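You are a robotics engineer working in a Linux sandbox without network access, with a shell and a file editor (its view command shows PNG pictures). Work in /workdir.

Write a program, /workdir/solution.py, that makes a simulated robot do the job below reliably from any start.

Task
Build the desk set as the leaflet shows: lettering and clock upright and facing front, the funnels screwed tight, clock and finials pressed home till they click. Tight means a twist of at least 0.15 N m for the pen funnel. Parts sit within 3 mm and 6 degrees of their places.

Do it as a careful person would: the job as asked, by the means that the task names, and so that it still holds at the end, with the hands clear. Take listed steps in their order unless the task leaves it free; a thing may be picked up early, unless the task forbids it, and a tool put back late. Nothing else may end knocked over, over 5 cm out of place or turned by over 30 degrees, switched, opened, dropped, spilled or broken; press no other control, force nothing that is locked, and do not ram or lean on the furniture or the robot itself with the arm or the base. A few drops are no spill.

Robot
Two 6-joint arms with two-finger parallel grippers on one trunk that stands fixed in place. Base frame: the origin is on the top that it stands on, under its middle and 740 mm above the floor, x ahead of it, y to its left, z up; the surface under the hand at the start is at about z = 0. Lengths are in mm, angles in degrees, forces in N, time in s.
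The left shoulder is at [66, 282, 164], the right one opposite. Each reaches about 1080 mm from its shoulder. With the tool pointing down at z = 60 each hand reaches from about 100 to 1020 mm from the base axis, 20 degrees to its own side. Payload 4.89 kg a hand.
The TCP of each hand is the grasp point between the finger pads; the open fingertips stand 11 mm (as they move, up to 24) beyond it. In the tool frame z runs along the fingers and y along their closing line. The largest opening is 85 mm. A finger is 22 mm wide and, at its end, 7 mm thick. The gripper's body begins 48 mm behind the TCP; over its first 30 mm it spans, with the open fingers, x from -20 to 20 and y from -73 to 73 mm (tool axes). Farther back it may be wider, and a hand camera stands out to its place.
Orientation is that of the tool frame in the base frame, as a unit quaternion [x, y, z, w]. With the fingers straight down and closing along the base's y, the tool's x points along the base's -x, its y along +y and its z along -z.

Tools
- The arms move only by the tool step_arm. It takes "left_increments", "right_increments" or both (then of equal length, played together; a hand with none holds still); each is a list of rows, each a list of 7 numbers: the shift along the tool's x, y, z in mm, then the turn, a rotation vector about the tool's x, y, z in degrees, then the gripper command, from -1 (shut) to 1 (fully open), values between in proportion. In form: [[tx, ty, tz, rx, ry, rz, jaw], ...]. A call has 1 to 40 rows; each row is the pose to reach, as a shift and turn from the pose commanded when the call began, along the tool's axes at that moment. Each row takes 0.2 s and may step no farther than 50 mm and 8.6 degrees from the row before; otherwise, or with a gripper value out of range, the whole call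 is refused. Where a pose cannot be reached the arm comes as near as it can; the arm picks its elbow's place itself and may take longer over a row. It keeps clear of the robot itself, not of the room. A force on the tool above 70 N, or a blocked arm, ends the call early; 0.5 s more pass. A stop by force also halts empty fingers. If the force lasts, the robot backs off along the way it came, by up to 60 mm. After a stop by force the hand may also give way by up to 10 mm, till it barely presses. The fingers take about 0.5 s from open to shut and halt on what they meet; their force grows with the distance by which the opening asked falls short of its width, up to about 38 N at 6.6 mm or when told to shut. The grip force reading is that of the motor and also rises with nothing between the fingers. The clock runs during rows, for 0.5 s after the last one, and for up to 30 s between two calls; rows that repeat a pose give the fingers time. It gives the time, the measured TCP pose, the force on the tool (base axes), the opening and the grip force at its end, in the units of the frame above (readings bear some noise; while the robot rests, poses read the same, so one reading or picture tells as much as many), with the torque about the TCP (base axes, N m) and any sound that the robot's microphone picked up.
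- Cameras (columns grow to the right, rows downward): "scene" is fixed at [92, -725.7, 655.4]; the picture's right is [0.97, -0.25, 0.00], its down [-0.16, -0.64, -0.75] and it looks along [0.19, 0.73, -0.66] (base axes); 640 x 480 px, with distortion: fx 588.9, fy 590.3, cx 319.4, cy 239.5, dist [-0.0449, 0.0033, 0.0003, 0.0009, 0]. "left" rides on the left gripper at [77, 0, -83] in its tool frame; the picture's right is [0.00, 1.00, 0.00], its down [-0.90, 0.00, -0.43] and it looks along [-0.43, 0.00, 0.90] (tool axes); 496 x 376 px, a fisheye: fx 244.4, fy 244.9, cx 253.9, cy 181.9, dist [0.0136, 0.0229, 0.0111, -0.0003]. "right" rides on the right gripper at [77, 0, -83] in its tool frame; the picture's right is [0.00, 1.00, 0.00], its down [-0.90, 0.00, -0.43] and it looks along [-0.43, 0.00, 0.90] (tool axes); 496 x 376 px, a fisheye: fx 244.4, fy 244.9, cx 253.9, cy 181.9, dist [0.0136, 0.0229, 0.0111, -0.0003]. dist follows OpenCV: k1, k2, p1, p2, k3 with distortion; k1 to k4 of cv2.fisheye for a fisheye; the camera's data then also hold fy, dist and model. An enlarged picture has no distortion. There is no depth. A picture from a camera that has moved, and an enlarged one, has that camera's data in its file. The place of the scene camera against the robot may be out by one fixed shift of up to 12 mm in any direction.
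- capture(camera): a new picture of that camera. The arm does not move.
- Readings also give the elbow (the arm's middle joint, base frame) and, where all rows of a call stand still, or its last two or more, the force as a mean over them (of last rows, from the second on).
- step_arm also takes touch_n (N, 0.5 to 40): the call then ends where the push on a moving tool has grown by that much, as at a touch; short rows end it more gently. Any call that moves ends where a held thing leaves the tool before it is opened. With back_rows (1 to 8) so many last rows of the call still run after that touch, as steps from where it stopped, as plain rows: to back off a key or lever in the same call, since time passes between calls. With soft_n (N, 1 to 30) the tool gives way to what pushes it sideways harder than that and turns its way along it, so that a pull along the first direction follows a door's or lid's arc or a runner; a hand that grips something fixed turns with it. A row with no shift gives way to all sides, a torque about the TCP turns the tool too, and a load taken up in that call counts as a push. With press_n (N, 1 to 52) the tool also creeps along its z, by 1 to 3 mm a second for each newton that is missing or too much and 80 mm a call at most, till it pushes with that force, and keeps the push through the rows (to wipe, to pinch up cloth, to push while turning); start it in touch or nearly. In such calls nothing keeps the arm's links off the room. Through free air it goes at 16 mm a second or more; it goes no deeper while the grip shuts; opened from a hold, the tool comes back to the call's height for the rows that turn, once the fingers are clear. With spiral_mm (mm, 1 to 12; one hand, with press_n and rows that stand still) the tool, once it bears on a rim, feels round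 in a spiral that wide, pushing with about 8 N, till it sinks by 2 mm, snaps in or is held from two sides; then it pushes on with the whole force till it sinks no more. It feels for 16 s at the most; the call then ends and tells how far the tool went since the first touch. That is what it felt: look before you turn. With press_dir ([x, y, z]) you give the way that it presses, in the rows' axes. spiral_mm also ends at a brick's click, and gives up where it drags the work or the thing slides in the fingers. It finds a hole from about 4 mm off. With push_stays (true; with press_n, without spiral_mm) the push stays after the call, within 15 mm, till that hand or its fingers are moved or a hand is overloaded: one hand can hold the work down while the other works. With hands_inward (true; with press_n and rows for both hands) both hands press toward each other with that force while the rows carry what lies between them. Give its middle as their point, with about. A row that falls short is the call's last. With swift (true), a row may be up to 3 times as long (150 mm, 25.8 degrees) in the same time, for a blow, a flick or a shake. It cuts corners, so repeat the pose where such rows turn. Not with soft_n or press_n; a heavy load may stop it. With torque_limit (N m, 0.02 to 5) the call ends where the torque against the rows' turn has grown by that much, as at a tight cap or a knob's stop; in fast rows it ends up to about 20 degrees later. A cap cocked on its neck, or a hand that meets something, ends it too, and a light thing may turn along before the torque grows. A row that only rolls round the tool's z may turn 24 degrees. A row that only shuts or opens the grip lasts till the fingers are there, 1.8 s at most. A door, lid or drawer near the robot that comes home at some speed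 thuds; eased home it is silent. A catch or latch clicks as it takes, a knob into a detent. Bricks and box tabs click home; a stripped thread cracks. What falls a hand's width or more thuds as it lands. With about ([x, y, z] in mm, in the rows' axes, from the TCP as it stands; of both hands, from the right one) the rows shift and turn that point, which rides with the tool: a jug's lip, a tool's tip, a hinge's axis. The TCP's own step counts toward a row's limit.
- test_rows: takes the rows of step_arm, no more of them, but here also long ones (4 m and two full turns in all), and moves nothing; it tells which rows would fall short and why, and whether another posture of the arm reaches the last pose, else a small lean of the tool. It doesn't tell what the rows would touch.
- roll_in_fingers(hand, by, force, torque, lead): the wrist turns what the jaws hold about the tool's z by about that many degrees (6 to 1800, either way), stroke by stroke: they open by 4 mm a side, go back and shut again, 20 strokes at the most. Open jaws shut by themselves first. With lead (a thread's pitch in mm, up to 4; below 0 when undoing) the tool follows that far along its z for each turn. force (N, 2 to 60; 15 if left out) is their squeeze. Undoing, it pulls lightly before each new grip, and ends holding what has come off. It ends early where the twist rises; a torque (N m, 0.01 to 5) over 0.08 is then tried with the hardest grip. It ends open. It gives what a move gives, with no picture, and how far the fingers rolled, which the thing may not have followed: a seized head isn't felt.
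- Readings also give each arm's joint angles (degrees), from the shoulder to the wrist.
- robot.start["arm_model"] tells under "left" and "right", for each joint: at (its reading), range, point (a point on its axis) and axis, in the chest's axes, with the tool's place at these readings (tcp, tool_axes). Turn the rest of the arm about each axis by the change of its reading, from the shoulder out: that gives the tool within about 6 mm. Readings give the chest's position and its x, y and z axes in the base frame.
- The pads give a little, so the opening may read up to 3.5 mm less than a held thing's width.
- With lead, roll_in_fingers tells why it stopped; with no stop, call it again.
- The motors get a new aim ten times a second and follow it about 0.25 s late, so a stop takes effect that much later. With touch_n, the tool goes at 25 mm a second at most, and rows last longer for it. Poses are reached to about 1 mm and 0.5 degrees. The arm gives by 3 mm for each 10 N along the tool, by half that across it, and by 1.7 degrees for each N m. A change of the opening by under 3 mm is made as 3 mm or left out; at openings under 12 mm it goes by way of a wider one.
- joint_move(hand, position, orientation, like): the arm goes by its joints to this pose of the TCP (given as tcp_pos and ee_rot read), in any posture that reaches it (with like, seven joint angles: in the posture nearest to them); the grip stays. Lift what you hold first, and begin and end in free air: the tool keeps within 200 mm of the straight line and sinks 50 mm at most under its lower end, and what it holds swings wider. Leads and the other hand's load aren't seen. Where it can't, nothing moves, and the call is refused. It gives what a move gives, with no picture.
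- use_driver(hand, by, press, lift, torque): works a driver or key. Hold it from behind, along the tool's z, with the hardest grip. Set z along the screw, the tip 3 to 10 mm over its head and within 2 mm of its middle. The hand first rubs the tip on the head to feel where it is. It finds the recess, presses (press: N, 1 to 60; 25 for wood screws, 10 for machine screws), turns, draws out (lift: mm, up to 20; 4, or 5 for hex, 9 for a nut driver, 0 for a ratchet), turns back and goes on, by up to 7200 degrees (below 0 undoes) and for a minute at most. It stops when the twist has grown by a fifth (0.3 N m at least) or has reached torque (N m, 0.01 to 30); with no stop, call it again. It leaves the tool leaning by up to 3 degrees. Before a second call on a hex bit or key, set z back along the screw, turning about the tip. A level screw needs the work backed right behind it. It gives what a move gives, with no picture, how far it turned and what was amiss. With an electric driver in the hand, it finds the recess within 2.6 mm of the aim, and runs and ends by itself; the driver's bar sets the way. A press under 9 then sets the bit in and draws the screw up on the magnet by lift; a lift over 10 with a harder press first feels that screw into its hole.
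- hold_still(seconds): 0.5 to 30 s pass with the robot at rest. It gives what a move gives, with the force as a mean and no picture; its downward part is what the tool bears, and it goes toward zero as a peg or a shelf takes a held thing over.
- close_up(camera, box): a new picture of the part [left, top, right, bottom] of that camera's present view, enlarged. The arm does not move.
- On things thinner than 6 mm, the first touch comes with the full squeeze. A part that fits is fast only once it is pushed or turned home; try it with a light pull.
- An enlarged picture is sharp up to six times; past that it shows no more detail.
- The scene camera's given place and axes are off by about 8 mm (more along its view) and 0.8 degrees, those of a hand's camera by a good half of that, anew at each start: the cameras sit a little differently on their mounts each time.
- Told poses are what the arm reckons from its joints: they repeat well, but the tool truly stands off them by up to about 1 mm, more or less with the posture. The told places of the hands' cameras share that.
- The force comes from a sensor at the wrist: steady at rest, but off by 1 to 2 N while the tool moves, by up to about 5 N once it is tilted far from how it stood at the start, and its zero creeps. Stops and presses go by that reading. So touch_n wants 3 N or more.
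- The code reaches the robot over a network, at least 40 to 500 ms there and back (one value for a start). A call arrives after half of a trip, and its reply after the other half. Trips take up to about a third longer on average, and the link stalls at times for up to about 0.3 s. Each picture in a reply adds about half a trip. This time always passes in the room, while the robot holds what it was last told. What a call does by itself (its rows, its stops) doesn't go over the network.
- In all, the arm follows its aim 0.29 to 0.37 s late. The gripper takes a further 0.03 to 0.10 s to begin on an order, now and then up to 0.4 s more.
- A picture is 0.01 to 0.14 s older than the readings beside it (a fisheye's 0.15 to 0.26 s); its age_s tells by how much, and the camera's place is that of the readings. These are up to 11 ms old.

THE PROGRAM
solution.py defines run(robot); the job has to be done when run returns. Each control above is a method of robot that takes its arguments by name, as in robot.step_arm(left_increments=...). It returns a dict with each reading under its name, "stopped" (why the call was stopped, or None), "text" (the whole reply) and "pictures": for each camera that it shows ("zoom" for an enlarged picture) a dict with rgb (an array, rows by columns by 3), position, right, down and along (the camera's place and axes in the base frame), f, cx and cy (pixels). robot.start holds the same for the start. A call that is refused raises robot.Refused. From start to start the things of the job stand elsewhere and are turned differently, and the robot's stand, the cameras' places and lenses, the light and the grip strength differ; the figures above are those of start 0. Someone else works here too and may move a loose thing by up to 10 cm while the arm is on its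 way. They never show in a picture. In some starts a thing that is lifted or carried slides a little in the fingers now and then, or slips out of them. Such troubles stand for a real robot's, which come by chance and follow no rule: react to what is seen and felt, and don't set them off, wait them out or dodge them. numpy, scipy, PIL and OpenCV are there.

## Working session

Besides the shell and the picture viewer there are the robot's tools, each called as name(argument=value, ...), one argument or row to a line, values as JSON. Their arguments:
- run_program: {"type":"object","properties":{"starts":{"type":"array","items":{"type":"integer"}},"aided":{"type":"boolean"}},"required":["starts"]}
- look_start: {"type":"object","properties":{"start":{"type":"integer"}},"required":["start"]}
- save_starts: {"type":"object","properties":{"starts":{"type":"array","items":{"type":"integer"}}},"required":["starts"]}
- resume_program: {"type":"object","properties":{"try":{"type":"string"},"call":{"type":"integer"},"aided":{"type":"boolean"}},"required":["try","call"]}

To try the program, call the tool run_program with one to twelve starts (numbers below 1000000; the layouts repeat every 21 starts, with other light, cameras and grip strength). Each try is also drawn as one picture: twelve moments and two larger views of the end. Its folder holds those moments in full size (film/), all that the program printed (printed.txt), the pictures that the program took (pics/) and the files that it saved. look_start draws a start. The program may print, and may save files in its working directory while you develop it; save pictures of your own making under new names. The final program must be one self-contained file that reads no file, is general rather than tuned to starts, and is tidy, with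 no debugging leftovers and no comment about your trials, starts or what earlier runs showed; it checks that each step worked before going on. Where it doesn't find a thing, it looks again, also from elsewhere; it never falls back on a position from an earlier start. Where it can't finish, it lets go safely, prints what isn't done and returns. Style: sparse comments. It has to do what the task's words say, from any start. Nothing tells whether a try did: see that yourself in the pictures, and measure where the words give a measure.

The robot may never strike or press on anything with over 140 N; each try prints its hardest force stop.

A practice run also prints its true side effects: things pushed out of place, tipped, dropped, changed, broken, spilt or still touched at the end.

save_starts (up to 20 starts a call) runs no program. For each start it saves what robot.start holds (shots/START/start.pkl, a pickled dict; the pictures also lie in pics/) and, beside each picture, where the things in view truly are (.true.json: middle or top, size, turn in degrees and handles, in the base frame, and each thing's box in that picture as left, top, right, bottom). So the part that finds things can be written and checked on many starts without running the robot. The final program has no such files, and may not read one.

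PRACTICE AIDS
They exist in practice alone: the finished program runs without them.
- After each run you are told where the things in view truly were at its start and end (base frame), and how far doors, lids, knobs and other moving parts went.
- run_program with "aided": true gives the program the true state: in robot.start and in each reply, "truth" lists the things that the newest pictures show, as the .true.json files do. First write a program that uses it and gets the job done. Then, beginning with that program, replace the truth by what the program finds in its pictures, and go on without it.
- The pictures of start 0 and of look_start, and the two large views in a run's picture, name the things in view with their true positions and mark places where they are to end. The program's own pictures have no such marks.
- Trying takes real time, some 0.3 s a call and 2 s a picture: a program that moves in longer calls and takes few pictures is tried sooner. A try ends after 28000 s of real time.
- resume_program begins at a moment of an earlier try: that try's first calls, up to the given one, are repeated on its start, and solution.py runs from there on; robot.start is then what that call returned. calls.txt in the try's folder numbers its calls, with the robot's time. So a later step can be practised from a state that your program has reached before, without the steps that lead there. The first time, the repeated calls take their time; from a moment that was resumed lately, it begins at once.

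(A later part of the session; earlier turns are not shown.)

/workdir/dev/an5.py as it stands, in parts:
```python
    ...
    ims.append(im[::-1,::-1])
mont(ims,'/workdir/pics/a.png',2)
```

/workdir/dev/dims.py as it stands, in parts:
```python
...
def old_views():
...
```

```bash
cd /workdir && cat dev/p4_sight.py dev/p5_space.py
```

```text
# ---------------------------------------------------------------- fitting outlines

HIDDEN, OWN = 255, 16


def sketch(view, camera, T, pieces, sunk):
    """The pieces' outlines in a view, in drawing order, as (piece, corners in the room, corners in the picture)."""
    eye, drawn = apply(inv(T), camera[:3, 3]), []
    for piece in sorted(pieces, key=lambda p: (p.layer, -np.linalg.norm(p.middle - eye))):
        if piece.face is not None and unit(eye - piece.middle) @ piece.face < 0.04:
            continue
        points = apply(T, piece.points)
        if points[:, 2].max() > sunk:
            points[:, 2] = np.maximum(points[:, 2], sunk)
            uv = np.clip(view.project(points, camera), -6000, 6000)
            hull = cv2.convexHull(np.float32(uv), returnPoints=False)[:, 0]
            drawn.append((piece, points[hull], uv[hull]))
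    return drawn


def paint(canvas, uv, value, origin=0):
    cv2.fillConvexPoly(canvas, np.int32(np.round((uv - origin) * 8)), int(value), cv2.LINE_8, 3)


def backdrop(view, thing, others):
    """The colours of other things behind this one, and where something stands before it."""
    behind = np.zeros(view.rgb.shape[:2], np.uint8)
    before = np.zeros_like(behind) if thing.holder is view.hand else view.fingers.copy()
    eye = view.camera[:3, 3]
    for other in others:
        if other is not thing and not other.kind.fixture and view.shows(other.middle_in(view), -150):
            nearer = thing.kind.fixture or np.linalg.norm(other.middle_in(view) - eye) < np.linalg.norm(thing.middle - eye)
            for piece, _, uv in sketch(view, view.camera, other.pose_in(view), other.kind.pieces, other.sunk):
                paint(*((before, uv, 1) if nearer else (behind, uv, piece.colour)))
    return behind, cv2.dilate(before, np.ones((5, 5), np.uint8))


def outline(view, camera, T, thing, scene):
    """Points on the thing's visible edges: place, outward normal in the picture, and the colours to expect."""
    drawn = sketch(view, camera, T, thing.kind.pieces, thing.sunk)
    canvas, colours = scene[0].copy(), np.arange(256)
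    for k, (piece, _, uv) in enumerate(drawn):
        paint(canvas, uv, OWN + k)
        colours[OWN + k] = piece.colour
    canvas[scene[1] > 0] = HIDDEN
    canvas = np.pad(canvas[4:-4, 4:-4], 4, constant_values=HIDDEN)
    found = []
    for k, (piece, points, uv) in enumerate(drawn):
        sides = np.roll(uv, -1, 0) - uv
        ends = np.r_[0, np.cumsum(np.linalg.norm(sides, axis=1))]
        if not piece.traced or ends[-1] < 12:
            continue
        count = int(np.clip(ends[-1] / 6, 16, 240))
        along = (np.arange(count) + 0.5) * ends[-1] / count
        side = np.searchsorted(ends, along) - 1
        share = ((along - ends[side]) / np.diff(ends)[side])[:, None]
        P = points[side] + share * (np.roll(points, -1, 0) - points)[side]
        at, normal = view.project(P, camera), unit(sides[side][:, ::-1] * [1, -1])
        normal *= np.sign(dot(normal, at - uv.mean(0)))
        inner, outer = (canvas[tuple(np.clip(np.round(at + s * normal).astype(int), 0, len(canvas) - 1).T[::-1])]
                        for s in (-1.4, 1.8))
        keep = (inner == OWN + k) & (outer < OWN + k) & (P[:, 2] > thing.sunk + 0.3)
        keep &= (colours[outer] != piece.colour) | (piece.colour == PLAIN)
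        if keep.any():
            found.append((piece, P[keep], at[keep], normal[keep]))
    return found


def find_edges(view, piece, at, normal, reach):
    """For each point, the way in pixels to the edge along its normal, and how surely it is that edge."""
    half = int(np.ceil(reach)) + 4
    steps = np.arange(-half, half + 1.0)
    u, v = np.float32(at.T[:, :, None] + normal.T[:, :, None] * steps)
    colour = cv2.remap(view.balanced, u, v, cv2.INTER_LINEAR, borderMode=cv2.BORDER_REPLICATE)
    slope = np.linalg.norm(colour[:, 4:-2] - colour[:, 2:-4], axis=2)
    sure = ramp(slope, 0.015, 0.06)
    if piece.colour != PLAIN or piece.against:
        like = cv2.remap(view.mask(piece.against or piece.colour), u, v, cv2.INTER_LINEAR, borderMode=cv2.BORDER_REPLICATE) / 255
        drop = np.maximum(like[:, :-6] - like[:, 6:], like[:, 1:-5] - like[:, 5:-1]) if not piece.against else \
            np.maximum(like[:, 6:] - like[:, :-6], like[:, 5:-1] - like[:, 1:-5])
        sure = sure * np.clip(2 * drop + 0.1, 0.02, 1)
    score = np.sqrt(slope) * sure * np.exp(-0.7 * (steps[3:-3] / max(reach, 2)) ** 2)
    rows, best = np.arange(len(at)), np.clip(score.argmax(1), 1, score.shape[1] - 2)
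    for _ in range(2):
        best = np.clip(best + np.argmax([slope[rows, best + d] for d in (-1, 0, 1)], 0) - 1, 1, score.shape[1] - 2)
    a, b, c = (slope[rows, best + d] for d in (-1, 0, 1))
    return steps[3 + best] + np.clip(0.5 * (c - a) / np.maximum(2 * b - a - c, 1e-6), -1, 1), sure[rows, best]


def fit(thing, views, spread, others=(), reaches=(5, 3, 1.5, 0.8, 0.6), axes=np.eye(3), loose=0.25):
    """The pose that lays the thing's edges on those in the views, and the share of edges that were found.

    spread tells how far the pose may be from the thing's present one (three shifts and three turns about the axes).
    loose is how far each view but the last may be off; a list gives it for every view.
    """
    T, centre = thing.T.copy(), thing.kind.middle
    scenes = [backdrop(v, thing, others) for v in views]
    loose = loose if np.ndim(loose) else [loose] * (len(views) - 1) + [0.05]
    both = np.kron(np.eye(2), axes)
    prior = np.diag(np.r_[np.zeros(6), np.repeat(loose, 2) ** -2.0])
    prior[:6, :6] = both @ np.diag(np.array(spread, float) ** -2) @ both.T
    slips, shares = np.zeros((len(views), 2)), []
    for reach in reaches:
        middle = apply(T, centre)
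        H, shares = prior.copy(), []
        g = -prior @ np.r_[middle - thing.middle, rotvec(T @ inv(thing.T)), slips.ravel()]
        for k, view in enumerate(views):
            across = np.linalg.svd(unit(middle - view.camera[:3, 3])[None])[2][1:]
            camera, scale = moved(view.camera, -slips[k] @ across), view.scale(middle)
            rows = []
            for piece, P, at, normal in outline(view, camera, T, thing, scenes[k]):
                way, sure = find_edges(view, piece, at, normal, max(reach * scale, 2))
                m = np.c_[normal, -dot(normal, at - view.centre) / view.f] @ camera[:3, :3].T
                error = way * apply(inv(camera), P)[:, 2] / view.f
                rows.append(np.c_[m, np.radians(np.cross(P - middle, m)), m @ across.T, error, sure, np.full(len(P), piece.trust)])
            if not rows:
                continue
            rows = np.vstack(rows)
            J, (error, sure, trust) = rows[:, :8], rows[:, 8:].T
            noise = 0.07 + 0.35 / scale
            weight = trust * sure / (1 + (error / max(0.45 * reach, 2 * noise)) ** 2) * min(1, 25 / len(rows)) / noise ** 2
            own = np.r_[0:6, 6 + 2 * k, 7 + 2 * k]
            H[np.ix_(own, own)] += J.T @ (J * weight[:, None])
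            g[own] += J.T @ (weight * error)
            shares.append(np.average((sure > 0.35) * (np.abs(error) < 0.2 + 1.3 / scale), weights=trust) * min(1, len(rows) / 12))
        step = np.linalg.solve(H, g)
        T = frame(middle + step[:3]) @ turn(step[3:6], 1) @ frame(-middle) @ T
        slips += step[6:].reshape(-1, 2)
    return T, float(np.mean(sorted(shares)[len(shares) // 3:])) if shares else 0.0


def cover(view, thing, T, scene=None):
    """How well the thing's colours at this pose fill their places in the view and end there; None if it is out of sight."""
    drawn = sketch(view, view.camera, T, thing.kind.pieces, thing.sunk)
    corners = np.vstack([uv for _, _, uv in drawn])
    rim = int(np.clip(2.0 * view.scale(T[:3, 3]), 2, 8))
    low = np.clip(corners.min(0) - rim - 2, 0, len(view.rgb)).astype(int)
    high = np.clip(corners.max(0) + rim + 3, 0, len(view.rgb)).astype(int)
    if np.prod(high - low) < 0.6 * np.prod(np.ptp(corners, axis=0)) + 20:
        return None
    window = np.s_[low[1]:high[1], low[0]:high[0]]
    canvas = np.zeros(high[::-1] - low[::-1], np.uint8) if scene is None else scene[0][window].copy()
    for piece, _, uv in drawn:
        paint(canvas, uv, OWN + piece.colour, low)
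    key, second = thing.kind.colours
    whole = np.count_nonzero(canvas == OWN + key)
    if scene is not None:
        canvas[scene[1][window] > 0] = HIDDEN
    inside = canvas == OWN + key
    if np.count_nonzero(inside) < max(0.4 * whole, 8):
        return None
    border = cv2.dilate(np.uint8(inside), np.ones((2 * rim + 1,) * 2, np.uint8)).astype(bool)
    border &= (canvas % OWN != key) & (canvas != HIDDEN) & (canvas != OWN + PLAIN)
    like = view.mask(key)[window]
    score = (like[inside].mean() - (like[border].mean() if border.any() else 0)) / 255
    if second and np.any(canvas == OWN + second):
        score *= 0.3 + 0.7 * ramp(view.mask(second)[window][canvas == OWN + second].mean(), 30, 170)
    return score


def calibrate(hand, base, views):
    """Finds where the hand's camera truly sits from its views of the base's sockets; returns the base's pose."""
    corners = np.vstack([p.points for p in FRAMES[::2]])
    seen = []
    for view in views:
        marks = Thing(SOCKETS, base.T)
        marks.T = fit(marks, [view], (9, 9, 5, 0.3, 0.3, 2), reaches=(10, 8, 5, 3, 1.5))[0]
        T, share = fit(marks, [view], (5, 5, 5, 2, 2, 2), reaches=(1.5, 1, 0.6, 0.6))
        if share > 0.6:
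            seen.append((view, view.project(apply(T, corners))))
    if len(seen) < 4:
        raise Trouble(f'the {hand.name} camera does not see the sockets well enough')
    spread = np.r_[50, 50, 0.7, 0.15, 0.15, 10, 4, 4, 4, 0.5, 0.5, 0.5, np.tile([0.15, 0.15, 0.15, 0.06, 0.06, 0.06], len(seen))]
    level = upright(base.T[:3, 3] * [1, 1, 0], yaw_of(base.T))

    def errors(x):
        points, lens = apply(level @ twist(x[:6]), corners), LENS @ twist(x[6:12])
        return np.concatenate([x / spread] + [(v.project(points, v.tool @ twist(off) @ lens) - uv).ravel() / 0.12
                                              for (v, uv), off in zip(seen, x[12:].reshape(-1, 6))])

    x = least_squares(errors, np.zeros(len(spread)), max_nfev=12).x
    hand.lens = LENS @ twist(x[6:12])
    return level @ twist(x[:6])


# ---------------------------------------------------------------- keeping clear

PARKS = [np.array([a, -38, 100, 62, 90, 0], float) for a in (-20, 20, 60, 95, -60)]
BODY_GAP, TRUNK_GAP, ARM_GAP = 25.0, 13.0, 28.0
LEVERS = np.array([9, 9, 7, 5, 4.5, 1.8])
TRAVEL_GAP = 15.0


def arm_beads(hand, q):
    gripper = np.vstack([PALM, finger_beads(OPEN)[::6]])
    return np.concatenate([hand.arm.links(q), carried(hand.arm.pose(q), gripper)], -2)


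class Space:
    """Judges stacks of poses of one hand against the room, the trunk and both arms."""

    def __init__(self, hand, blocks, others):
        self.arm, self.blocks, self.others = hand.arm, blocks, others

    def gaps(self, q, T, width, load):
        links, palm, near = self.arm.links(q), carried(T, PALM), finger_beads(width)
        near = carried(T, near if load is None else np.vstack([near, load]))
        room = np.minimum(block_gap(self.blocks, near) - 0.4,
                          block_gap(self.blocks, np.concatenate([palm, links[:, 15:]], 1)) - 6)
        gripper = np.concatenate([palm, near[:, near[0, :, 3] > 5][:, ::2]], 1)
        moving = np.concatenate([gripper, links[:, 6:]], 1)
        own = [block_gap(TRUNK, moving) - TRUNK_GAP,
               gap_between(np.concatenate([gripper, links[:, WRIST]], 1), links[:, UPPER]) - BODY_GAP,
               gap_between(gripper, links[:, FORE]) - BODY_GAP,
               np.max([gap_between(moving, other) for other in self.others], 0) - ARM_GAP]
        return room, np.min(own, 0)

    def slack(self, poses, width, load=None):
        """The spare distance at each pose; below zero a pose is not to be used."""
        T = np.reshape(poses, (-1, 4, 4))
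        q = self.arm.joints(T)
        least = np.full(len(T), -99.0)
        reached = np.flatnonzero(~np.isnan(q[:, 0]))
        for k in range(0, len(reached), 200):
            some = reached[k:k + 200]
            least[some] = np.minimum(*self.gaps(q[some], T[some], width, load))
        return least.reshape(np.shape(poses)[:-2])

    def swing(self, qa, qb, step):
        return np.linspace(qa, qb, int(np.linalg.norm((qb - qa) * LEVERS) / step) + 2)

    def route(self, start, goal, width, load=None):
        """A clear way from start to goal as a list of poses, or None. It rises first if it leads far."""
        ends = np.array([start, goal])
        q_ends = self.arm.joints(ends)
        if np.isnan(q_ends).any():
            return None
        room_ends, own_ends = self.gaps(q_ends, ends, width, load)

        def clear(q):
            if np.isnan(q).any():
                return False
            away = np.linalg.norm((q[:, None] - q_ends) * LEVERS, axis=2)
            room, own = self.gaps(q, self.arm.pose(q), width, load)
            wanted = np.minimum(np.minimum(room_ends, 3) - 1 + 0.06 * away, TRAVEL_GAP).min(1)
            return np.all(room >= wanted) and np.all(own >= np.minimum(own_ends - 2 + 0.03 * away, 0).min(1))

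        def joined(qa, qb):
            return clear(self.swing(qa, qb, 25))

        def raised(T, height):
            q = self.arm.joints(np.array([T] + line(T, moved(T, Z * max(0, height - T[2, 3])), 20)))
            return list(q[::2]) + [q[-1]] if clear(q) else None

        span = np.linalg.norm((q_ends[0] - q_ends[1]) * LEVERS)
        stops = None
        for height in (0, 150, 210, 270, 340) if span < 330 else (210, 270, 150, 340, 0):
            out, back = raised(start, height), raised(goal, height)
            if out and back and joined(out[-1], back[-1]):
                stops = out + back[::-1]
                break
        if stops is None:
            out, back = (next(filter(None, (raised(T, h) for h in (270, 210, 150))), [q]) for T, q in zip(ends, q_ends))
            middle = search(out[-1], back[-1], joined)
            if middle is None:
                return None
            stops = out + middle + back[::-1]
        fine = np.concatenate([self.arm.pose(self.swing(a, b, 8)) for a, b in zip(stops, stops[1:])])
        way = [start]
        for here, ahead in zip(fine, fine[1:]):
            if len(line(way[-1], ahead, 46)) > 1:
                way.append(here)
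        return way[1:] + [goal]


def search(qa, qb, joined):
    """Stops between two postures, found by growing a tree from each; None if the trees don't meet."""
    draw = np.random.default_rng(0)
    trees = [[qa]], [[qb]]

    def nearest(tree, q):
        return min(tree, key=lambda branch: np.linalg.norm((branch[-1] - q) * LEVERS))

    for k in range(500):
        aim = qa + (qb - qa) * draw.random() + draw.normal(0, [25, 22, 25, 30, 18, 50]) + [0, -5, -12, -15, 0, 0]
        aim = np.clip(aim, JOINT_RANGE[:, 0] + 3, JOINT_RANGE[:, 1] - 3)
        branch = nearest(trees[k % 2], aim)
        q = branch[-1] + (aim - branch[-1]) * min(1, draw.uniform(60, 400) / np.linalg.norm((aim - branch[-1]) * LEVERS))
        if not joined(branch[-1], q):
            continue
        trees[k % 2].append(branch + [q])
        other = nearest(trees[1 - k % 2], q)
        if joined(q, other[-1]):
            path = (branch + [q] + other[::-1])[::1 - 2 * (k % 2)]
            stops = [path.pop(0)]
            while path:
                skip = next(i for i in range(len(path) - 1, -1, -1) if i == 0 or joined(stops[-1], path[i]))
                stops, path = stops + [path[skip]], path[skip + 1:]
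            return stops
    return None


class Cell:
    """Both hands and what is known to stand round them."""

    def __init__(self, robot):
        self.robot = robot
        self.hands = [Hand(robot, 'left'), Hand(robot, 'right')]
        self.things = []
        self.fixed = [block(np.eye(4), (-300, -900, 0), (430, 900, 160)), block(np.eye(4), (430, -900, 0), (900, 900, 270))]

    def other(self, hand):
        return self.hands[hand is self.hands[0]]

    def space(self, hand, without=(), others=None):
        """With others left out, the idle arm may take whichever parking pose suits."""
        skip = list(without) + [h.held.thing for h in self.hands if h.held]
        blocks = [TABLE] + self.fixed + [b for t in self.things if t not in skip for b in t.blocks()]
        idle = self.other(hand)
        return Space(hand, blocks, [arm_beads(idle, q) for q in (PARKS[::2] + PARKS[3:4] if others is None else others)])

    def drive(self, hand, goal, width=None):
        """Takes the hand to the goal while the other one stays; False if no way is found."""
        load = hand.held.beads() if hand.held else None
        span = hand.held.width if hand.held else hand.asked if width is None else width
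        way = self.space(hand, others=[self.other(hand).q]).route(hand.T, goal, span, load)
        if way is None:
            return False
        why = hand.play(way, width)
        if why:
            raise Trouble(f'the {hand.name} hand was stopped on its way: {why}')
        return True

    def travel(self, hand, goal, width=None, then=()):
        """Takes the hand to the goal, first parking the other arm clear of it and of the poses that follow."""
        idle = self.other(hand)
        postures = hand.arm.joints(np.array([goal, *then]))
        if np.isnan(postures).any():
            raise Trouble('a pose is out of reach')
        mine = arm_beads(hand, postures).reshape(-1, 4)

        def room(q):
            return min(gap_between(mine, arm_beads(idle, q)), 70)

        if idle.T[2, 3] > 400 and room(idle.q) >= min(50, max(map(room, PARKS)) - 3) and self.drive(hand, goal, width):
            return
        for again in (False, True):
            for q in sorted(PARKS, key=room, reverse=True)[:3]:
                if room(q) > ARM_GAP - 3 and self.drive(idle, idle.arm.pose(q)) and self.drive(hand, goal, width):
                    return
            if not again:
                any(self.drive(hand, hand.arm.pose(q)) for q in PARKS[:2])
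        raise Trouble(f'no clear way for the {hand.name} hand')
```

```bash
cd /workdir && cat dev/fake.py dev/load.py dev/dims.py dev/xlib.py dev/x6.py dev/build.sh py; python3 tab.py 0 20; ls runs; ls runs/014*/ | head -40
```

```text
import pickle,numpy as np
from scipy.spatial.transform import Rotation
class Fake:
    """kinematic stand-in for offline planning tests"""
    class Refused(Exception): pass
    def __init__(s,n,S):
        s.start=pickle.load(open(f'/workdir/shots/{n}/start.pkl','rb')); s.S=S; s.r=dict(s.start); s.calls=0; s.rows=0
        s.arms={k:S.Arm(s.start['arm_model'][k]['point'][0]) for k in('left','right')}
    def step_arm(s,**kw):
        S=s.S; r=dict(s.r); s.calls+=1
        for k in('left','right'):
            rows=kw.get(k+'_increments')
            if not rows: continue
            assert len(rows)<=40; s.rows+=len(rows)
            T=S.frame(r[k+'_tcp_pos'],Rotation.from_quat(r[k+'_ee_rot']).as_matrix()); A=T
            for row in rows:
                B=T@S.twist(np.array(row[:6])); v=S.untwist(S.inv(A)@B)
                assert np.linalg.norm(v[:3])<=50 and np.linalg.norm(v[3:])<=8.6,v
                A=B; q=s.arms[k].joints(B); assert q is not None
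            r[k+'_tcp_pos']=list(B[:3,3]); r[k+'_ee_rot']=list(Rotation.from_matrix(B[:3,:3]).as_quat())
            r[k+'_joint angles']=list(np.insert(q,2,0)); r[k+'_gripper_width']=42.5*(row[6]+1)
        s.r=r; return r
import sys,pickle,types,glob,time,json; sys.path[:0]=['/workdir','/workdir/dev']
import numpy as np
import solution as S
from solution import *
from mont import mont
np.set_printoptions(precision=2,suppress=True,linewidth=200)
def unpack(d,hands):
    v=View.__new__(View); v.__dict__.update({k:d[k] for k in('rgb','f','centre','tool','width')}); v.masks={}; v.extra=d
    if d['name'] not in hands: hands[d['name']]=types.SimpleNamespace(name=d['name'],lens=d['lens'].copy(),white=d.get('white'))
    v.hand=hands[d['name']]; return v
def load(path):
    D=pickle.load(open(path,'rb')); hands={}
    V={k:unpack(d,hands) for k,d in D.items() if isinstance(d,dict) and 'tool' in d}
    for h in hands.values():
        if h.white is None or np.all(h.white==150): h.white=table_colour([v for k,v in V.items() if k[0]=='s' and v.hand is h])
    return V,hands
PAL=np.array([[200,200,200],[255,200,0],[150,80,30],[255,0,0],[0,160,0],[0,0,0],[255,255,255],[80,80,255]],np.uint8)
def labels(v):
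    m=np.array([np.full(v.rgb.shape[:2],127)]+[v.mask(c) for c in range(1,8)]); return PAL[m.argmax(0)]
RUNS={3:'012_start3',13:'012_start13',8:'013_start8',5:'013_start5',12:'013_start12',7:'013_start7',17:'014_start17',16:'014_start16'}
def truth(s):
    th={}
    for c in ['scene','left','right']:
        for t in json.load(open(f'/workdir/shots/{s%21}/pics/000_{c}.true.json'))['things']: th[(t['name'],tuple(t['centre']))]=t
    return list(th.values())
def overlay(v,things,im=None,edges=False,others=()):
    im=np.ascontiguousarray(np.uint8(np.clip(v.balanced*170,0,255))) if im is None else im
    for t in things:
        for piece,P,at,n in outline(v,v.camera,t.pose_in(v),t,backdrop(v,t,others)):
            for a in at: cv2.circle(im,np.int32(a*8).tolist(),7,(0,255,255),-1,cv2.LINE_AA,3)
    return im
from load import *
def hull_dist(uv,pts):
    h=uv[cv2.convexHull(np.float32(uv),returnPoints=False)[:,0]]; s=np.roll(h,-1,0)-h; ok=np.linalg.norm(s,axis=1)>1e-3; h,s=h[ok],s[ok]
    n=unit(s[:,::-1]*[1,-1]); n*=np.sign(dot(n,h-h.mean(0)))
    return (pts@n.T-(h*n).sum(1)).max(1)
def edges(v,t,reach,cam=None,others=()):
    cam=v.camera if cam is None else cam; out=[]
    for piece,P,at,n in outline(v,cam,t.T,t,backdrop(v,t,others)):
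        way,sure=find_edges(v,piece,at,n,max(2,reach*v.scale(t.middle))); k=sure>.35
        if k.sum()>2: out.append((t.kind.pieces.index(piece),(at+way[:,None]*n)[k]))
    return out
def resid(v,cam,kind,T,E):
    r=[hull_dist(v.project(apply(T,kind.pieces[i].points),cam),p) for i,p in E]
    return np.concatenate(r)/v.scale(apply(T,kind.middle)) if r else np.zeros(0)
def old_views():
    st=pickle.load(open('/workdir/shots/3/start.pkl','rb')); rb=types.SimpleNamespace(start=st)
    V,H=load('runs/012_start3/x.pkl'); L=pickle.load(open('runs/012_start3/lens.pkl','rb')); out={}
    hs={n:Hand(rb,n) for n in('left','right')}; mount={}
    for n,h in hs.items():
        p=st['pictures'][n]; told=frame(p['position'],Rotation.from_matrix(np.c_[p['right'],p['down'],p['along']]).as_matrix()); mount[n]=inv(h.T)@told; H[n].lens=L[n]
    for f in('runs/004_start3/x1.pkl','runs/006_start3/x.pkl'):
        for k,p in pickle.load(open(f,'rb')).items():
            if 'position' not in p:
                out['x'+k]=unpack(dict(p,name='left' if 'own' in k else 'right',width=85),H); continue
            n=p.get('hand') or ('right' if k in('board','finl','fin','fun','ros','fun2') else 'left')
            told=frame(p['position'],Rotation.from_matrix(np.c_[p['right'],p['down'],p['along']]).as_matrix())
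            out[k]=unpack(dict(rgb=p['rgb'],f=p['f'],centre=np.array([p['cx'],p['cy']]),tool=told@inv(mount[n]),width=85,name=n),H)
    return out,V,H
ims=[]
def measure(name,mk,d,sd,insts,reach=(4,3,2,1,.6,.5),spread=(3,3,.6,.3,.3,5)):
    d0=np.array(d,float); d=d0.copy(); sd=np.array(sd,float)
    items=[(v,T,sunk,sp if sp else spread) for vs,T,sunk,sp in insts for v in vs]
    Ts=[fit(Thing(mk(d),T,sunk),[v],sp,reaches=(6,4,3,2))[0] for v,T,sunk,sp in items]
    for r in reach:
        E=[edges(v,Thing(mk(d),T,sunk),r) for (v,_,sunk,_),T in zip(items,Ts)]
        def poses(x): return [frame(T[:3,3]+e[:3])@turn(e[3:],1)@frame(R=T[:3,:3]) for T,e in zip(Ts,x[len(d):].reshape(-1,6))]
        def f(x):
            K=mk(x[:len(d)]); P=poses(x)
            rr=np.concatenate([resid(v,v.camera,K,T,e) for (v,*_),T,e in zip(items,P,E)]); rr=rr/np.sqrt(1+(rr/(r*.4))**2)
            pr=[np.r_[T[:3,3]-T0[:3,3],rotvec(T@inv(T0))]/sp for T,(_,T0,_,sp) in zip(P,items)]
            return np.concatenate([rr/.15,(x[:len(d)]-d0)/sd]+pr)
        x=least_squares(f,np.r_[d,np.zeros(6*len(Ts))]+1e-3,max_nfev=8,diff_step=None,x_scale=1).x; d=x[:len(d)]; Ts=poses(x)
    print(name,d); 
    for T,(v,T0,sunk,_) in zip(Ts,items): print('    ',T[:3,3],rotvec(T@inv(T0)))
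    v,_,sunk,_=items[0]; ims.append(overlay(v,[Thing(mk(d),Ts[0],sunk)]))
    return d,Ts

def loadcal(s):
    V,H=load(f'runs/{RUNS[s]}/x.pkl')
    for k,L in pickle.load(open(f'runs/{RUNS[s]}/lens.pkl','rb')).items(): H[k].lens=L
    return V,H


import pickle
np.set_printoptions(precision=2,suppress=True,linewidth=200)
SAVED={}
def around(p,r): return np.array(p)+r*np.vstack([np.eye(3),-np.eye(3)])
def pack(v,**extra): return dict(rgb=v.rgb,f=v.f,centre=v.centre,tool=v.tool,width=v.width,name=v.hand.name,lens=v.hand.lens,white=v.hand.white,**extra)
def keep(h,name,pts=None,box=None,**extra):
    v=snap(h,pts,box); SAVED[name]=pack(v,**extra); return v
TILES=[(20,15,220,215),(153,15,353,215),(285,15,485,215)]
def run(robot):
    c=Cell(robot); L,R=c.hands
    truth={}
    def tr(r):
        for t in r.get('truth',{}).get('things',[]) if isinstance(r.get('truth'),dict) else r.get('truth',[]): truth[t['name'],tuple(t['centre'])]=t
    tr(robot.start)
    for h in c.hands: h.move(moved(h.T,Z*max(0,340-h.T[2,3])))
    for h,s in ((L,1),(R,-1)):
        for i,(p,yaw,tilt) in enumerate([((440,s*260,340),0,0),((330,s*40,340),0,0),((190,s*150,340),0,10)]):
            c.travel(h,upright(p,yaw)@turn(Y,tilt)@DOWN)
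            for j,b in enumerate(TILES): keep(h,f's{h.name[0]}{i}{j}',box=b,arms=[x.q for x in c.hands])
    B=[t for t in truth.values() if t['name']=='marble base'][0]; B=upright(B['centre'],B['yaw']); B[2,3]=24
    for h in c.hands:
        sp=c.space(h); k=0
        q1=h.arm.joints(upright(B[:3,3]+[40,0,200])@DOWN)[0]*h.arm.mirror[1]
        for yaw,tilt,z,off in [(-130,0,200,0),(-45,0,200,60),(45,0,200,-60),(130,0,200,0),(0,20,200,0),(0,-15,200,0)]:
            Rm=turn(Z,q1+yaw)@turn(Y,tilt)@DOWN
            d=Rm[:3,:3]@unit(np.array([-.15,off/250,1])); cam=B[:3,3]-d*(z+83-24)/-d[2]
            T=frame(cam-Rm[:3,:3]@LENS[:3,3],Rm[:3,:3])
            if sp.slack(T,OPEN)<0: print('skip',h.name,yaw,tilt,sp.slack(T,OPEN)); continue
            c.travel(h,T); keep(h,f'c{h.name[0]}{k}',apply(B,[[-62,-45,0],[62,-45,0],[-62,48,0],[62,48,0]])); k+=1
            if k in (1,3): keep(h,f'w{h.name[0]}{k}',apply(B,[[-125,-62,0],[125,-62,0],[-125,62,0],[125,62,0]]))
    pickle.dump(SAVED,open('x.pkl','wb'))
#!/bin/bash
cd /workdir/dev; cat p[1-9]_*.py "$@" > ../solution.py; python3 -c "import ast;ast.parse(open('/workdir/solution.py').read())"
#!/bin/bash
cd /workdir; PYTHONPATH=/workdir/dev:$PYTHONPATH exec python3 "$@"
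== 0
finial: [143, -198, 25] y-65 t0; [167, -248, 25] y-65 t0 | rosette: [289, -327, 5] y51 t0; [448, -266, 5] y-15 t0 | case: [413, -100, 11] y152 t0 | insert: [382, 77, 9] y121 t0 | pen: [431, 262, 81] y-81 t2; [441, 208, 81] y-81 t2 | leaflet: [599, -136, 133] y-90 t0 | rack: [361, 224, 18] y-81 t0 | sign: [361, 224, 41] y-81 t0 | base: [215, 11, 20] y1 t0 | funnel: [252, -132, 23] y67 t88; [293, -189, 42] y-65 t0 | pillar: [283, 240, 51] y-81 t0; [291, 185, 51] y-171 t0
== 1
finial: [209, -261, 19] y-100 t93; [222, -208, 25] y-83 t0 | rosette: [361, -372, 5] y-64 t0; [448, -300, 5] y87 t0 | case: [424, -19, 11] y-155 t0 | insert: [115, 2, 9] y-124 t0 | pen: [358, 179, 81] y-100 t2; [366, 233, 81] y-100 t2 | leaflet: [589, -64, 133] y-89 t0 | sign: [287, 220, 41] y-100 t0 | base: [275, -20, 20] y-90 t0 | barrel: [399, -469, 49] y-90 t0 | funnel: [358, -261, 23] y-3 t88; [361, -192, 42] y-83 t0 | pillar: [209, 205, 51] y170 t0; [218, 260, 51] y-100 t0
== 2
finial: [250, -232, 20] y22 t93; [266, -305, 25] y-83 t0 | rosette: [185, -295, 5] y91 t0; [474, -328, 5] y110 t0 | case: [406, -58, 11] y-40 t0 | insert: [401, 88, 9] y-78 t0 | pen: [312, 60, 81] y-101 t2; [320, 114, 81] y-101 t2 | leaflet: [597, 18, 133] y-88 t0 | sign: [241, 102, 41] y-101 t0 | base: [195, -114, 20] y-172 t0 | funnel: [399, -233, 42] y-83 t0; [405, -289, 42] y-83 t0 | refill: [400, -572, 55] y-90 t1 | pillar: [162, 88, 51] y169 t0; [172, 143, 51] y-101 t0
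== 3
finial: [244, -263, 25] y-90 t0; [259, -210, 19] y22 t95 | rosette: [265, -367, 5] y14 t0; [448, -121, 5] y38 t0 | case: [271, 67, 11] y5 t0 | insert: [386, 68, 9] y61 t0 | pen: [344, 183, 81] y-98 t2; [350, 237, 81] y-98 t2 | leaflet: [614, 36, 133] y-93 t0 | sign: [272, 222, 41] y-98 t0 | base: [135, -31, 20] y86 t0 | funnel: [384, -263, 42] y-90 t0; [384, -207, 42] y-90 t0 | pillar: [194, 204, 51] y172 t0; [202, 260, 51] y-98 t0 | board: [314, -235, 11] y-90 t0
== 4
finial: [237, -195, 25] y-88 t0; [239, -251, 25] y-88 t0 | rosette: [477, -343, 5] y139 t0 | case: [431, -72, 11] y176 t0 | insert: [447, 35, 9] y-77 t0 | pen: [371, 260, 81] y-80 t2; [382, 207, 81] y-80 t2 | leaflet: [596, -33, 133] y-90 t0 | sign: [301, 222, 41] y-80 t0 | base: [243, -14, 20] y-128 t0 | barrel: [359, -469, 49] y-90 t0; [399, -469, 49] y-90 t0 | funnel: [361, -234, 23] y49 t88; [377, -190, 42] y-88 t0 | pillar: [223, 237, 51] y-80 t0; [232, 181, 51] y-170 t0
== 5
finial: [170, -328, 25] y-73 t0; [171, -383, 19] y-172 t93 | rosette: [-26, -202, 5] y178 t0; [81, -107, 5] y173 t0 | case: [362, -31, 11] y151 t0 | insert: [182, 301, 9] y-132 t0 | pen: [345, 190, 81] y-85 t2; [351, 136, 81] y-85 t2 | leaflet: [565, -18, 133] y-87 t0 | sign: [272, 158, 41] y-85 t0 | base: [215, -80, 20] y-91 t0 | barrel: [349, -519, 49] y-90 t0 | funnel: [304, -288, 42] y-73 t0; [320, -341, 42] y-73 t0 | pillar: [195, 180, 51] y-85 t0; [200, 124, 51] y-175 t0
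== 6
finial: [282, -284, 25] y-86 t0; [294, -235, 20] y37 t93 | rosette: [155, -130, 5] y92 t0; [392, -376, 5] y126 t0 | case: [420, -10, 11] y101 t0 | insert: [139, -38, 9] y92 t0 | pen: [401, 274, 81] y-73 t2; [418, 223, 81] y-73 t2 | leaflet: [613, -106, 133] y-86 t0 | rack: [336, 227, 18] y-73 t0 | sign: [336, 227, 41] y-73 t0 | base: [275, -20, 20] y-90 t0 | funnel: [418, -219, 42] y-86 t0; [422, -275, 42] y-86 t0 | pillar: [257, 233, 51] y-73 t0; [273, 179, 51] y-163 t0
== 7
finial: [226, -363, 19] y-172 t93; [231, -291, 25] y-87 t0 | rosette: [115, -100, 5] y110 t0; [153, -367, 5] y-88 t0 | case: [385, -118, 11] y26 t0 | insert: [370, 26, 9] y120 t0 | pen: [255, 218, 81] y-68 t2; [277, 168, 81] y-68 t2 | sign: [195, 166, 41] y-68 t0 | base: [227, -90, 20] y-90 t0 | barrel: [349, -519, 49] y-90 t0 | funnel: [370, -282, 42] y-87 t0; [374, -338, 42] y-87 t0 | refill: [350, -572, 55] y-90 t1 | pillar: [115, 164, 51] y-68 t0; [136, 112, 51] y-158 t0
== 8
finial: [286, -364, 19] y-155 t93; [286, -294, 25] y-78 t0 | rosette: [166, -310, 5] y95 t0; [381, -363, 14] y-98 t42 | case: [340, -104, 11] y19 t0 | insert: [438, 31, 9] y10 t0 | pen: [388, 242, 81] y-70 t2; [409, 191, 81] y-70 t2 | leaflet: [604, -127, 133] y-94 t0 | sign: [327, 191, 41] y-70 t0 | base: [193, -59, 20] y86 t0 | funnel: [423, -264, 42] y-78 t0; [435, -319, 42] y-78 t0 | refill: [399, -572, 55] y-90 t1 | pillar: [247, 192, 51] y-70 t0; [266, 139, 51] y-160 t0
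== 9
finial: [197, -219, 25] y-103 t0; [210, -164, 25] y-103 t0 | rosette: [128, -51, 5] y174 t0; [406, -114, 5] y-29 t0 | case: [154, 40, 11] y15 t0 | insert: [420, -29, 9] y105 t0 | pen: [340, 287, 81] y-76 t2; [355, 235, 81] y-76 t2 | leaflet: [595, 43, 133] y-83 t0 | sign: [274, 243, 41] y-76 t0 | base: [293, 10, 20] y-86 t0 | barrel: [399, -419, 49] y-90 t0 | funnel: [318, -260, 23] y-59 t88; [346, -196, 42] y-103 t0 | pillar: [194, 252, 51] y-76 t0; [208, 198, 51] y-166 t0
== 10
finial: [206, -312, 20] y145 t93; [239, -375, 25] y-77 t0 | rosette: [328, -125, 5] y-180 t0; [478, -356, 5] y166 t0 | case: [411, -191, 11] y80 t0 | insert: [370, 16, 9] y96 t0 | pen: [403, 231, 81] y-74 t2; [419, 180, 81] y-74 t2 | leaflet: [616, -30, 133] y-87 t0 | sign: [338, 186, 41] y-74 t0 | base: [217, -58, 20] y-98 t0 | barrel: [399, -519, 49] y-90 t0 | funnel: [362, -288, 42] y-77 t0; [375, -342, 42] y-77 t0 | pillar: [258, 193, 51] y-74 t0; [273, 139, 51] y-164 t0
== 11
finial: [293, -315, 25] y-91 t0; [294, -259, 25] y-91 t0 | rosette: [350, -393, 5] y143 t0; [413, -82, 5] y108 t0 | case: [315, -101, 11] y-27 t0 | insert: [398, 17, 9] y108 t0 | pen: [325, 135, 81] y-92 t2; [325, 189, 81] y-92 t2 | leaflet: [561, 55, 133] y-91 t0 | sign: [249, 166, 41] y-92 t0 | base: [179, -93, 20] y-92 t0 | funnel: [433, -318, 42] y-91 t0; [447, -248, 23] y-80 t88 | refill: [400, -572, 55] y-90 t1 | pillar: [173, 140, 51] y178 t0; [175, 196, 51] y-92 t0
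== 12
finial: [185, -296, 19] y-23 t93; [194, -257, 25] y-90 t0 | rosette: [132, -289, 5] y156 t0; [257, -237, 17] y10 t0 | case: [87, -158, 11] y-85 t0 | insert: [370, -395, 9] y66 t0 | pen: [237, 132, 81] y-107 t2; [251, 184, 81] y-107 t2 | leaflet: [531, 44, 133] y-82 t0 | rack: [172, 182, 18] y-107 t0 | sign: [172, 182, 41] y-107 t0 | base: [290, -62, 20] y95 t0 | funnel: [334, -313, 42] y-90 t0; [335, -236, 23] y-51 t88 | pillar: [92, 177, 51] y163 t0; [108, 231, 51] y-107 t0
== 13
finial: [234, -205, 25] y-90 t0; [247, -241, 19] y-111 t93 | rosette: [255, -340, 5] y123 t0; [358, -353, 5] y-122 t0 | case: [403, 30, 11] y-21 t0 | pen: [399, 255, 81] y-82 t2; [408, 202, 81] y-82 t2 | leaflet: [625, -49, 133] y-89 t0 | rack: [328, 219, 18] y-82 t0 | sign: [328, 219, 41] y-82 t0 | base: [260, -30, 20] y-83 t0 | barrel: [399, -469, 49] y-90 t0 | funnel: [390, -256, 23] y155 t88; [418, -213, 19] y-46 t71 | pillar: [250, 236, 51] y-82 t0; [258, 180, 51] y-172 t0
== 14
finial: [283, -350, 25] y-83 t0; [297, -387, 19] y-110 t93 | rosette: [156, -301, 5] y77 t0; [331, -313, 14] y-39 t44 | case: [320, -221, 11] y68 t0 | insert: [358, -76, 9] y-35 t0 | pen: [321, 144, 81] y-79 t2; [333, 91, 81] y-79 t2 | sign: [253, 104, 41] y-79 t0 | base: [158, -128, 20] y-81 t0 | barrel: [359, -569, 49] y-90 t0; [399, -569, 49] y-90 t0 | funnel: [419, -349, 23] y-113 t88; [428, -389, 42] y-83 t0 | pillar: [173, 117, 51] y-79 t0; [184, 62, 51] y-169 t0
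== 15
finial: [200, -207, 25] y-90 t0; [200, -151, 25] y-90 t0 | rosette: [51, -158, 5] y80 t0; [356, -277, 5] y33 t0 | case: [348, 9, 11] y-91 t0 | insert: [256, 357, 9] y22 t0 | pen: [340, 209, 81] y-90 t2; [344, 262, 81] y-97 t7 | sign: [263, 237, 41] y-90 t0 | base: [160, 33, 20] y112 t0 | barrel: [349, -419, 49] y-90 t0 | funnel: [340, -152, 42] y-90 t0; [359, -191, 23] y148 t88 | refill: [349, -472, 55] y-90 t1 | pillar: [188, 210, 51] y180 t0; [188, 266, 51] y-90 t0
== 16
finial: [277, 13, 25] y-94 t0; [287, -44, 19] y147 t93 | rosette: [190, -40, 5] y45 t0; [380, 136, 5] y100 t0 | case: [179, -167, 11] y44 t0 | insert: [531, 470, 9] y164 t0 | pen: [367, 485, 81] y-52 t2; [402, 444, 81] y-52 t2 | leaflet: [615, 61, 133] y-91 t0 | sign: [324, 418, 41] y-52 t0 | base: [147, 172, 20] y-155 t0 | funnel: [417, 3, 42] y-94 t0; [424, -60, 23] y121 t88 | pillar: [247, 394, 51] y-52 t0; [282, 350, 51] y-142 t0 | board: [345, -20, 11] y-94 t0
== 17
finial: [286, -315, 20] y40 t93; [292, -388, 19] y-99 t93 | rosette: [149, -41, 5] y-52 t0; [405, -99, 5] y163 t0 | case: [413, -207, 11] y-178 t0 | insert: [123, 38, 9] y114 t0 | pen: [390, 83, 81] y-105 t2; [402, 136, 81] y-105 t2 | sign: [323, 130, 41] y-105 t0 | base: [275, -120, 20] y-90 t0 | barrel: [359, -569, 49] y-90 t0; [399, -569, 49] y-90 t0 | funnel: [438, -307, 42] y-86 t0; [442, -363, 42] y-86 t0 | pillar: [244, 122, 51] y165 t0; [258, 176, 51] y-105 t0
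== 18
finial: [244, -363, 25] y-90 t0; [244, -307, 25] y-90 t0 | rosette: [135, -290, 5] y-134 t0; [377, -470, 5] y142 t0 | case: [404, -63, 11] y-164 t0 | insert: [250, -38, 9] y32 t0 | pen: [421, 53, 81] y-103 t2; [431, 106, 81] y-103 t2 | leaflet: [594, -50, 133] y-93 t0 | rack: [352, 97, 18] y-103 t0 | sign: [352, 97, 41] y-103 t0 | base: [183, -174, 20] y9 t0 | funnel: [384, -363, 42] y-90 t0; [384, -307, 42] y-90 t0 | pillar: [273, 87, 51] y167 t0; [285, 141, 51] y-103 t0
== 19
finial: [199, -315, 19] y58 t93; [203, -271, 25] y-88 t0 | rosette: [410, -367, 5] y9 t0; [412, -445, 5] y137 t0 | case: [404, -175, 11] y-179 t0 | insert: [414, -60, 9] y114 t0 | pen: [284, 24, 81] y-128 t2; [316, 68, 81] y-128 t2 | leaflet: [577, -147, 133] y-92 t0 | sign: [241, 94, 41] y-128 t0 | base: [190, -119, 20] y9 t0 | barrel: [399, -569, 49] y-90 t0 | funnel: [343, -266, 42] y-88 t0; [345, -322, 42] y-88 t0 | pillar: [164, 118, 51] y142 t0; [199, 162, 51] y-128 t0
002_start1
003_start3
004_start3
005_start3
006_start3
007_start3
008_start3
009_start3
010_start3
011_start13
011_start3
012_start13
012_start3
013_start12
013_start16
013_start17
013_start5
013_start7
013_start8
014_start16
014_start17
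runs/014_start16/:
calls.txt
film
film.png
lens.pkl
pics
printed.txt
solution.py
x.pkl

runs/014_start17/:
calls.txt
film
film.png
lens.pkl
pics
printed.txt
solution.py
x.pkl
```

View /workdir/start0/pics/000_scene.png

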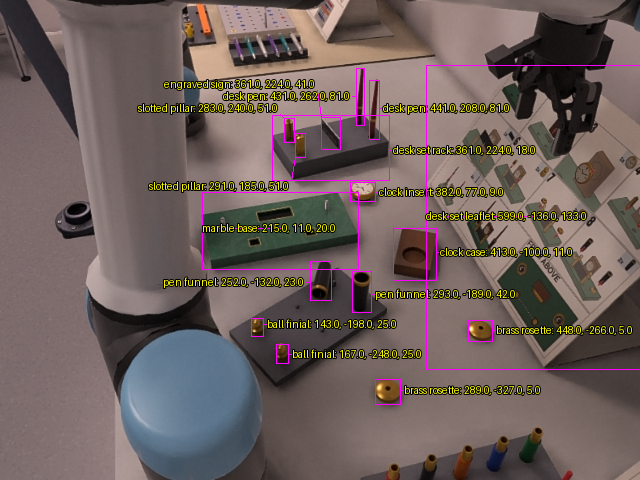

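```bash
cd /workdir && cat dev/mont.py; cat > /tmp/a.py <<'E'
from dims import *
out,V,H=old_views()
print(list(out.keys())); print(list(V.keys()))
ims=[np.uint8(np.clip(v.balanced*170,0,255)) for k,v in V.items() if k[0]=='s']
im=np.vstack([np.hstack([cv2.resize(i,(330,330),interpolation=cv2.INTER_AREA) for i in ims[r*6:r*6+6]]) for r in range(3)])
cv2.imwrite('pics/a.png',im[...,::-1])
ks=list(out.keys())[:24]
ims=[cv2.putText(cv2.resize(np.ascontiguousarray(out[k].rgb),(330,330),interpolation=cv2.INTER_AREA),k,(5,20),0,.7,(255,255,0),2) for k in ks]
while len(ims)%6: ims.append(ims[0]*0)
im=np.vstack([np.hstack(ims[r*6:r*6+6]) for r in range(len(ims)//6)])
cv2.imwrite('pics/b.png',im[...,::-1])
E
./py /tmp/a.py
```

```text
import cv2,numpy as np,pickle,sys
def mont(ims,out,cols=3,names=None,size=None):
    ims=[np.array(i) for i in ims]
    if size: ims=[cv2.resize(i,(size,int(size*i.shape[0]/i.shape[1])),interpolation=cv2.INTER_AREA) for i in ims]
    H=max(i.shape[0] for i in ims); W=max(i.shape[1] for i in ims)
    rows=(len(ims)+cols-1)//cols; o=np.zeros((rows*H,cols*W,3),np.uint8)
    for k,i in enumerate(ims):
        i=np.ascontiguousarray(i)
        if names: cv2.putText(i,str(names[k]),(4,16),0,.55,(255,255,0),1,cv2.LINE_AA)
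        o[k//cols*H:k//cols*H+i.shape[0],k%cols*W:k%cols*W+i.shape[1]]=i
    cv2.imwrite(out,o[:,:,::-1])
if __name__=='__main__':
    d=pickle.load(open(sys.argv[1],'rb')); n=sys.argv[3].split(',') if len(sys.argv)>3 else list(d)
    mont([d[k]['rgb'] for k in n],sys.argv[2],names=n)
['pil1a', 'pil2a', 'signa', 'pil1b', 'pil2b', 'signb', 'pil1c', 'pil2c', 'signc', 'pens', 'case', 'clock', 'clock2', 'base', 'base2', 'base3', 'base4', 'board', 'finl', 'fin', 'fun', 'ros', 'fun2', 'xg85a', 'xg85b', 'xg20a', 'xg20b', 'xclockown', 'xclocka', 'xclockb', 'xpenown', 'xpena', 'xpenb', 'xpillarown', 'xpillara', 'xpillarb', 'xsignown', 'xsigna', 'xsignb', 'xrosetteown', 'xrosettea', 'xrosetteb']
['sl00', 'sl01', 'sl02', 'sl10', 'sl11', 'sl12', 'sl20', 'sl21', 'sl22', 'sr00', 'sr01', 'sr02', 'sr10', 'sr11', 'sr12', 'sr20', 'sr21', 'sr22', 'cl0', 'wl1', 'cl1', 'cl2', 'wl3', 'cl3', 'cl4', 'cr0', 'wr1', 'cr1', 'cr2', 'wr3', 'cr3', 'cr4']
```

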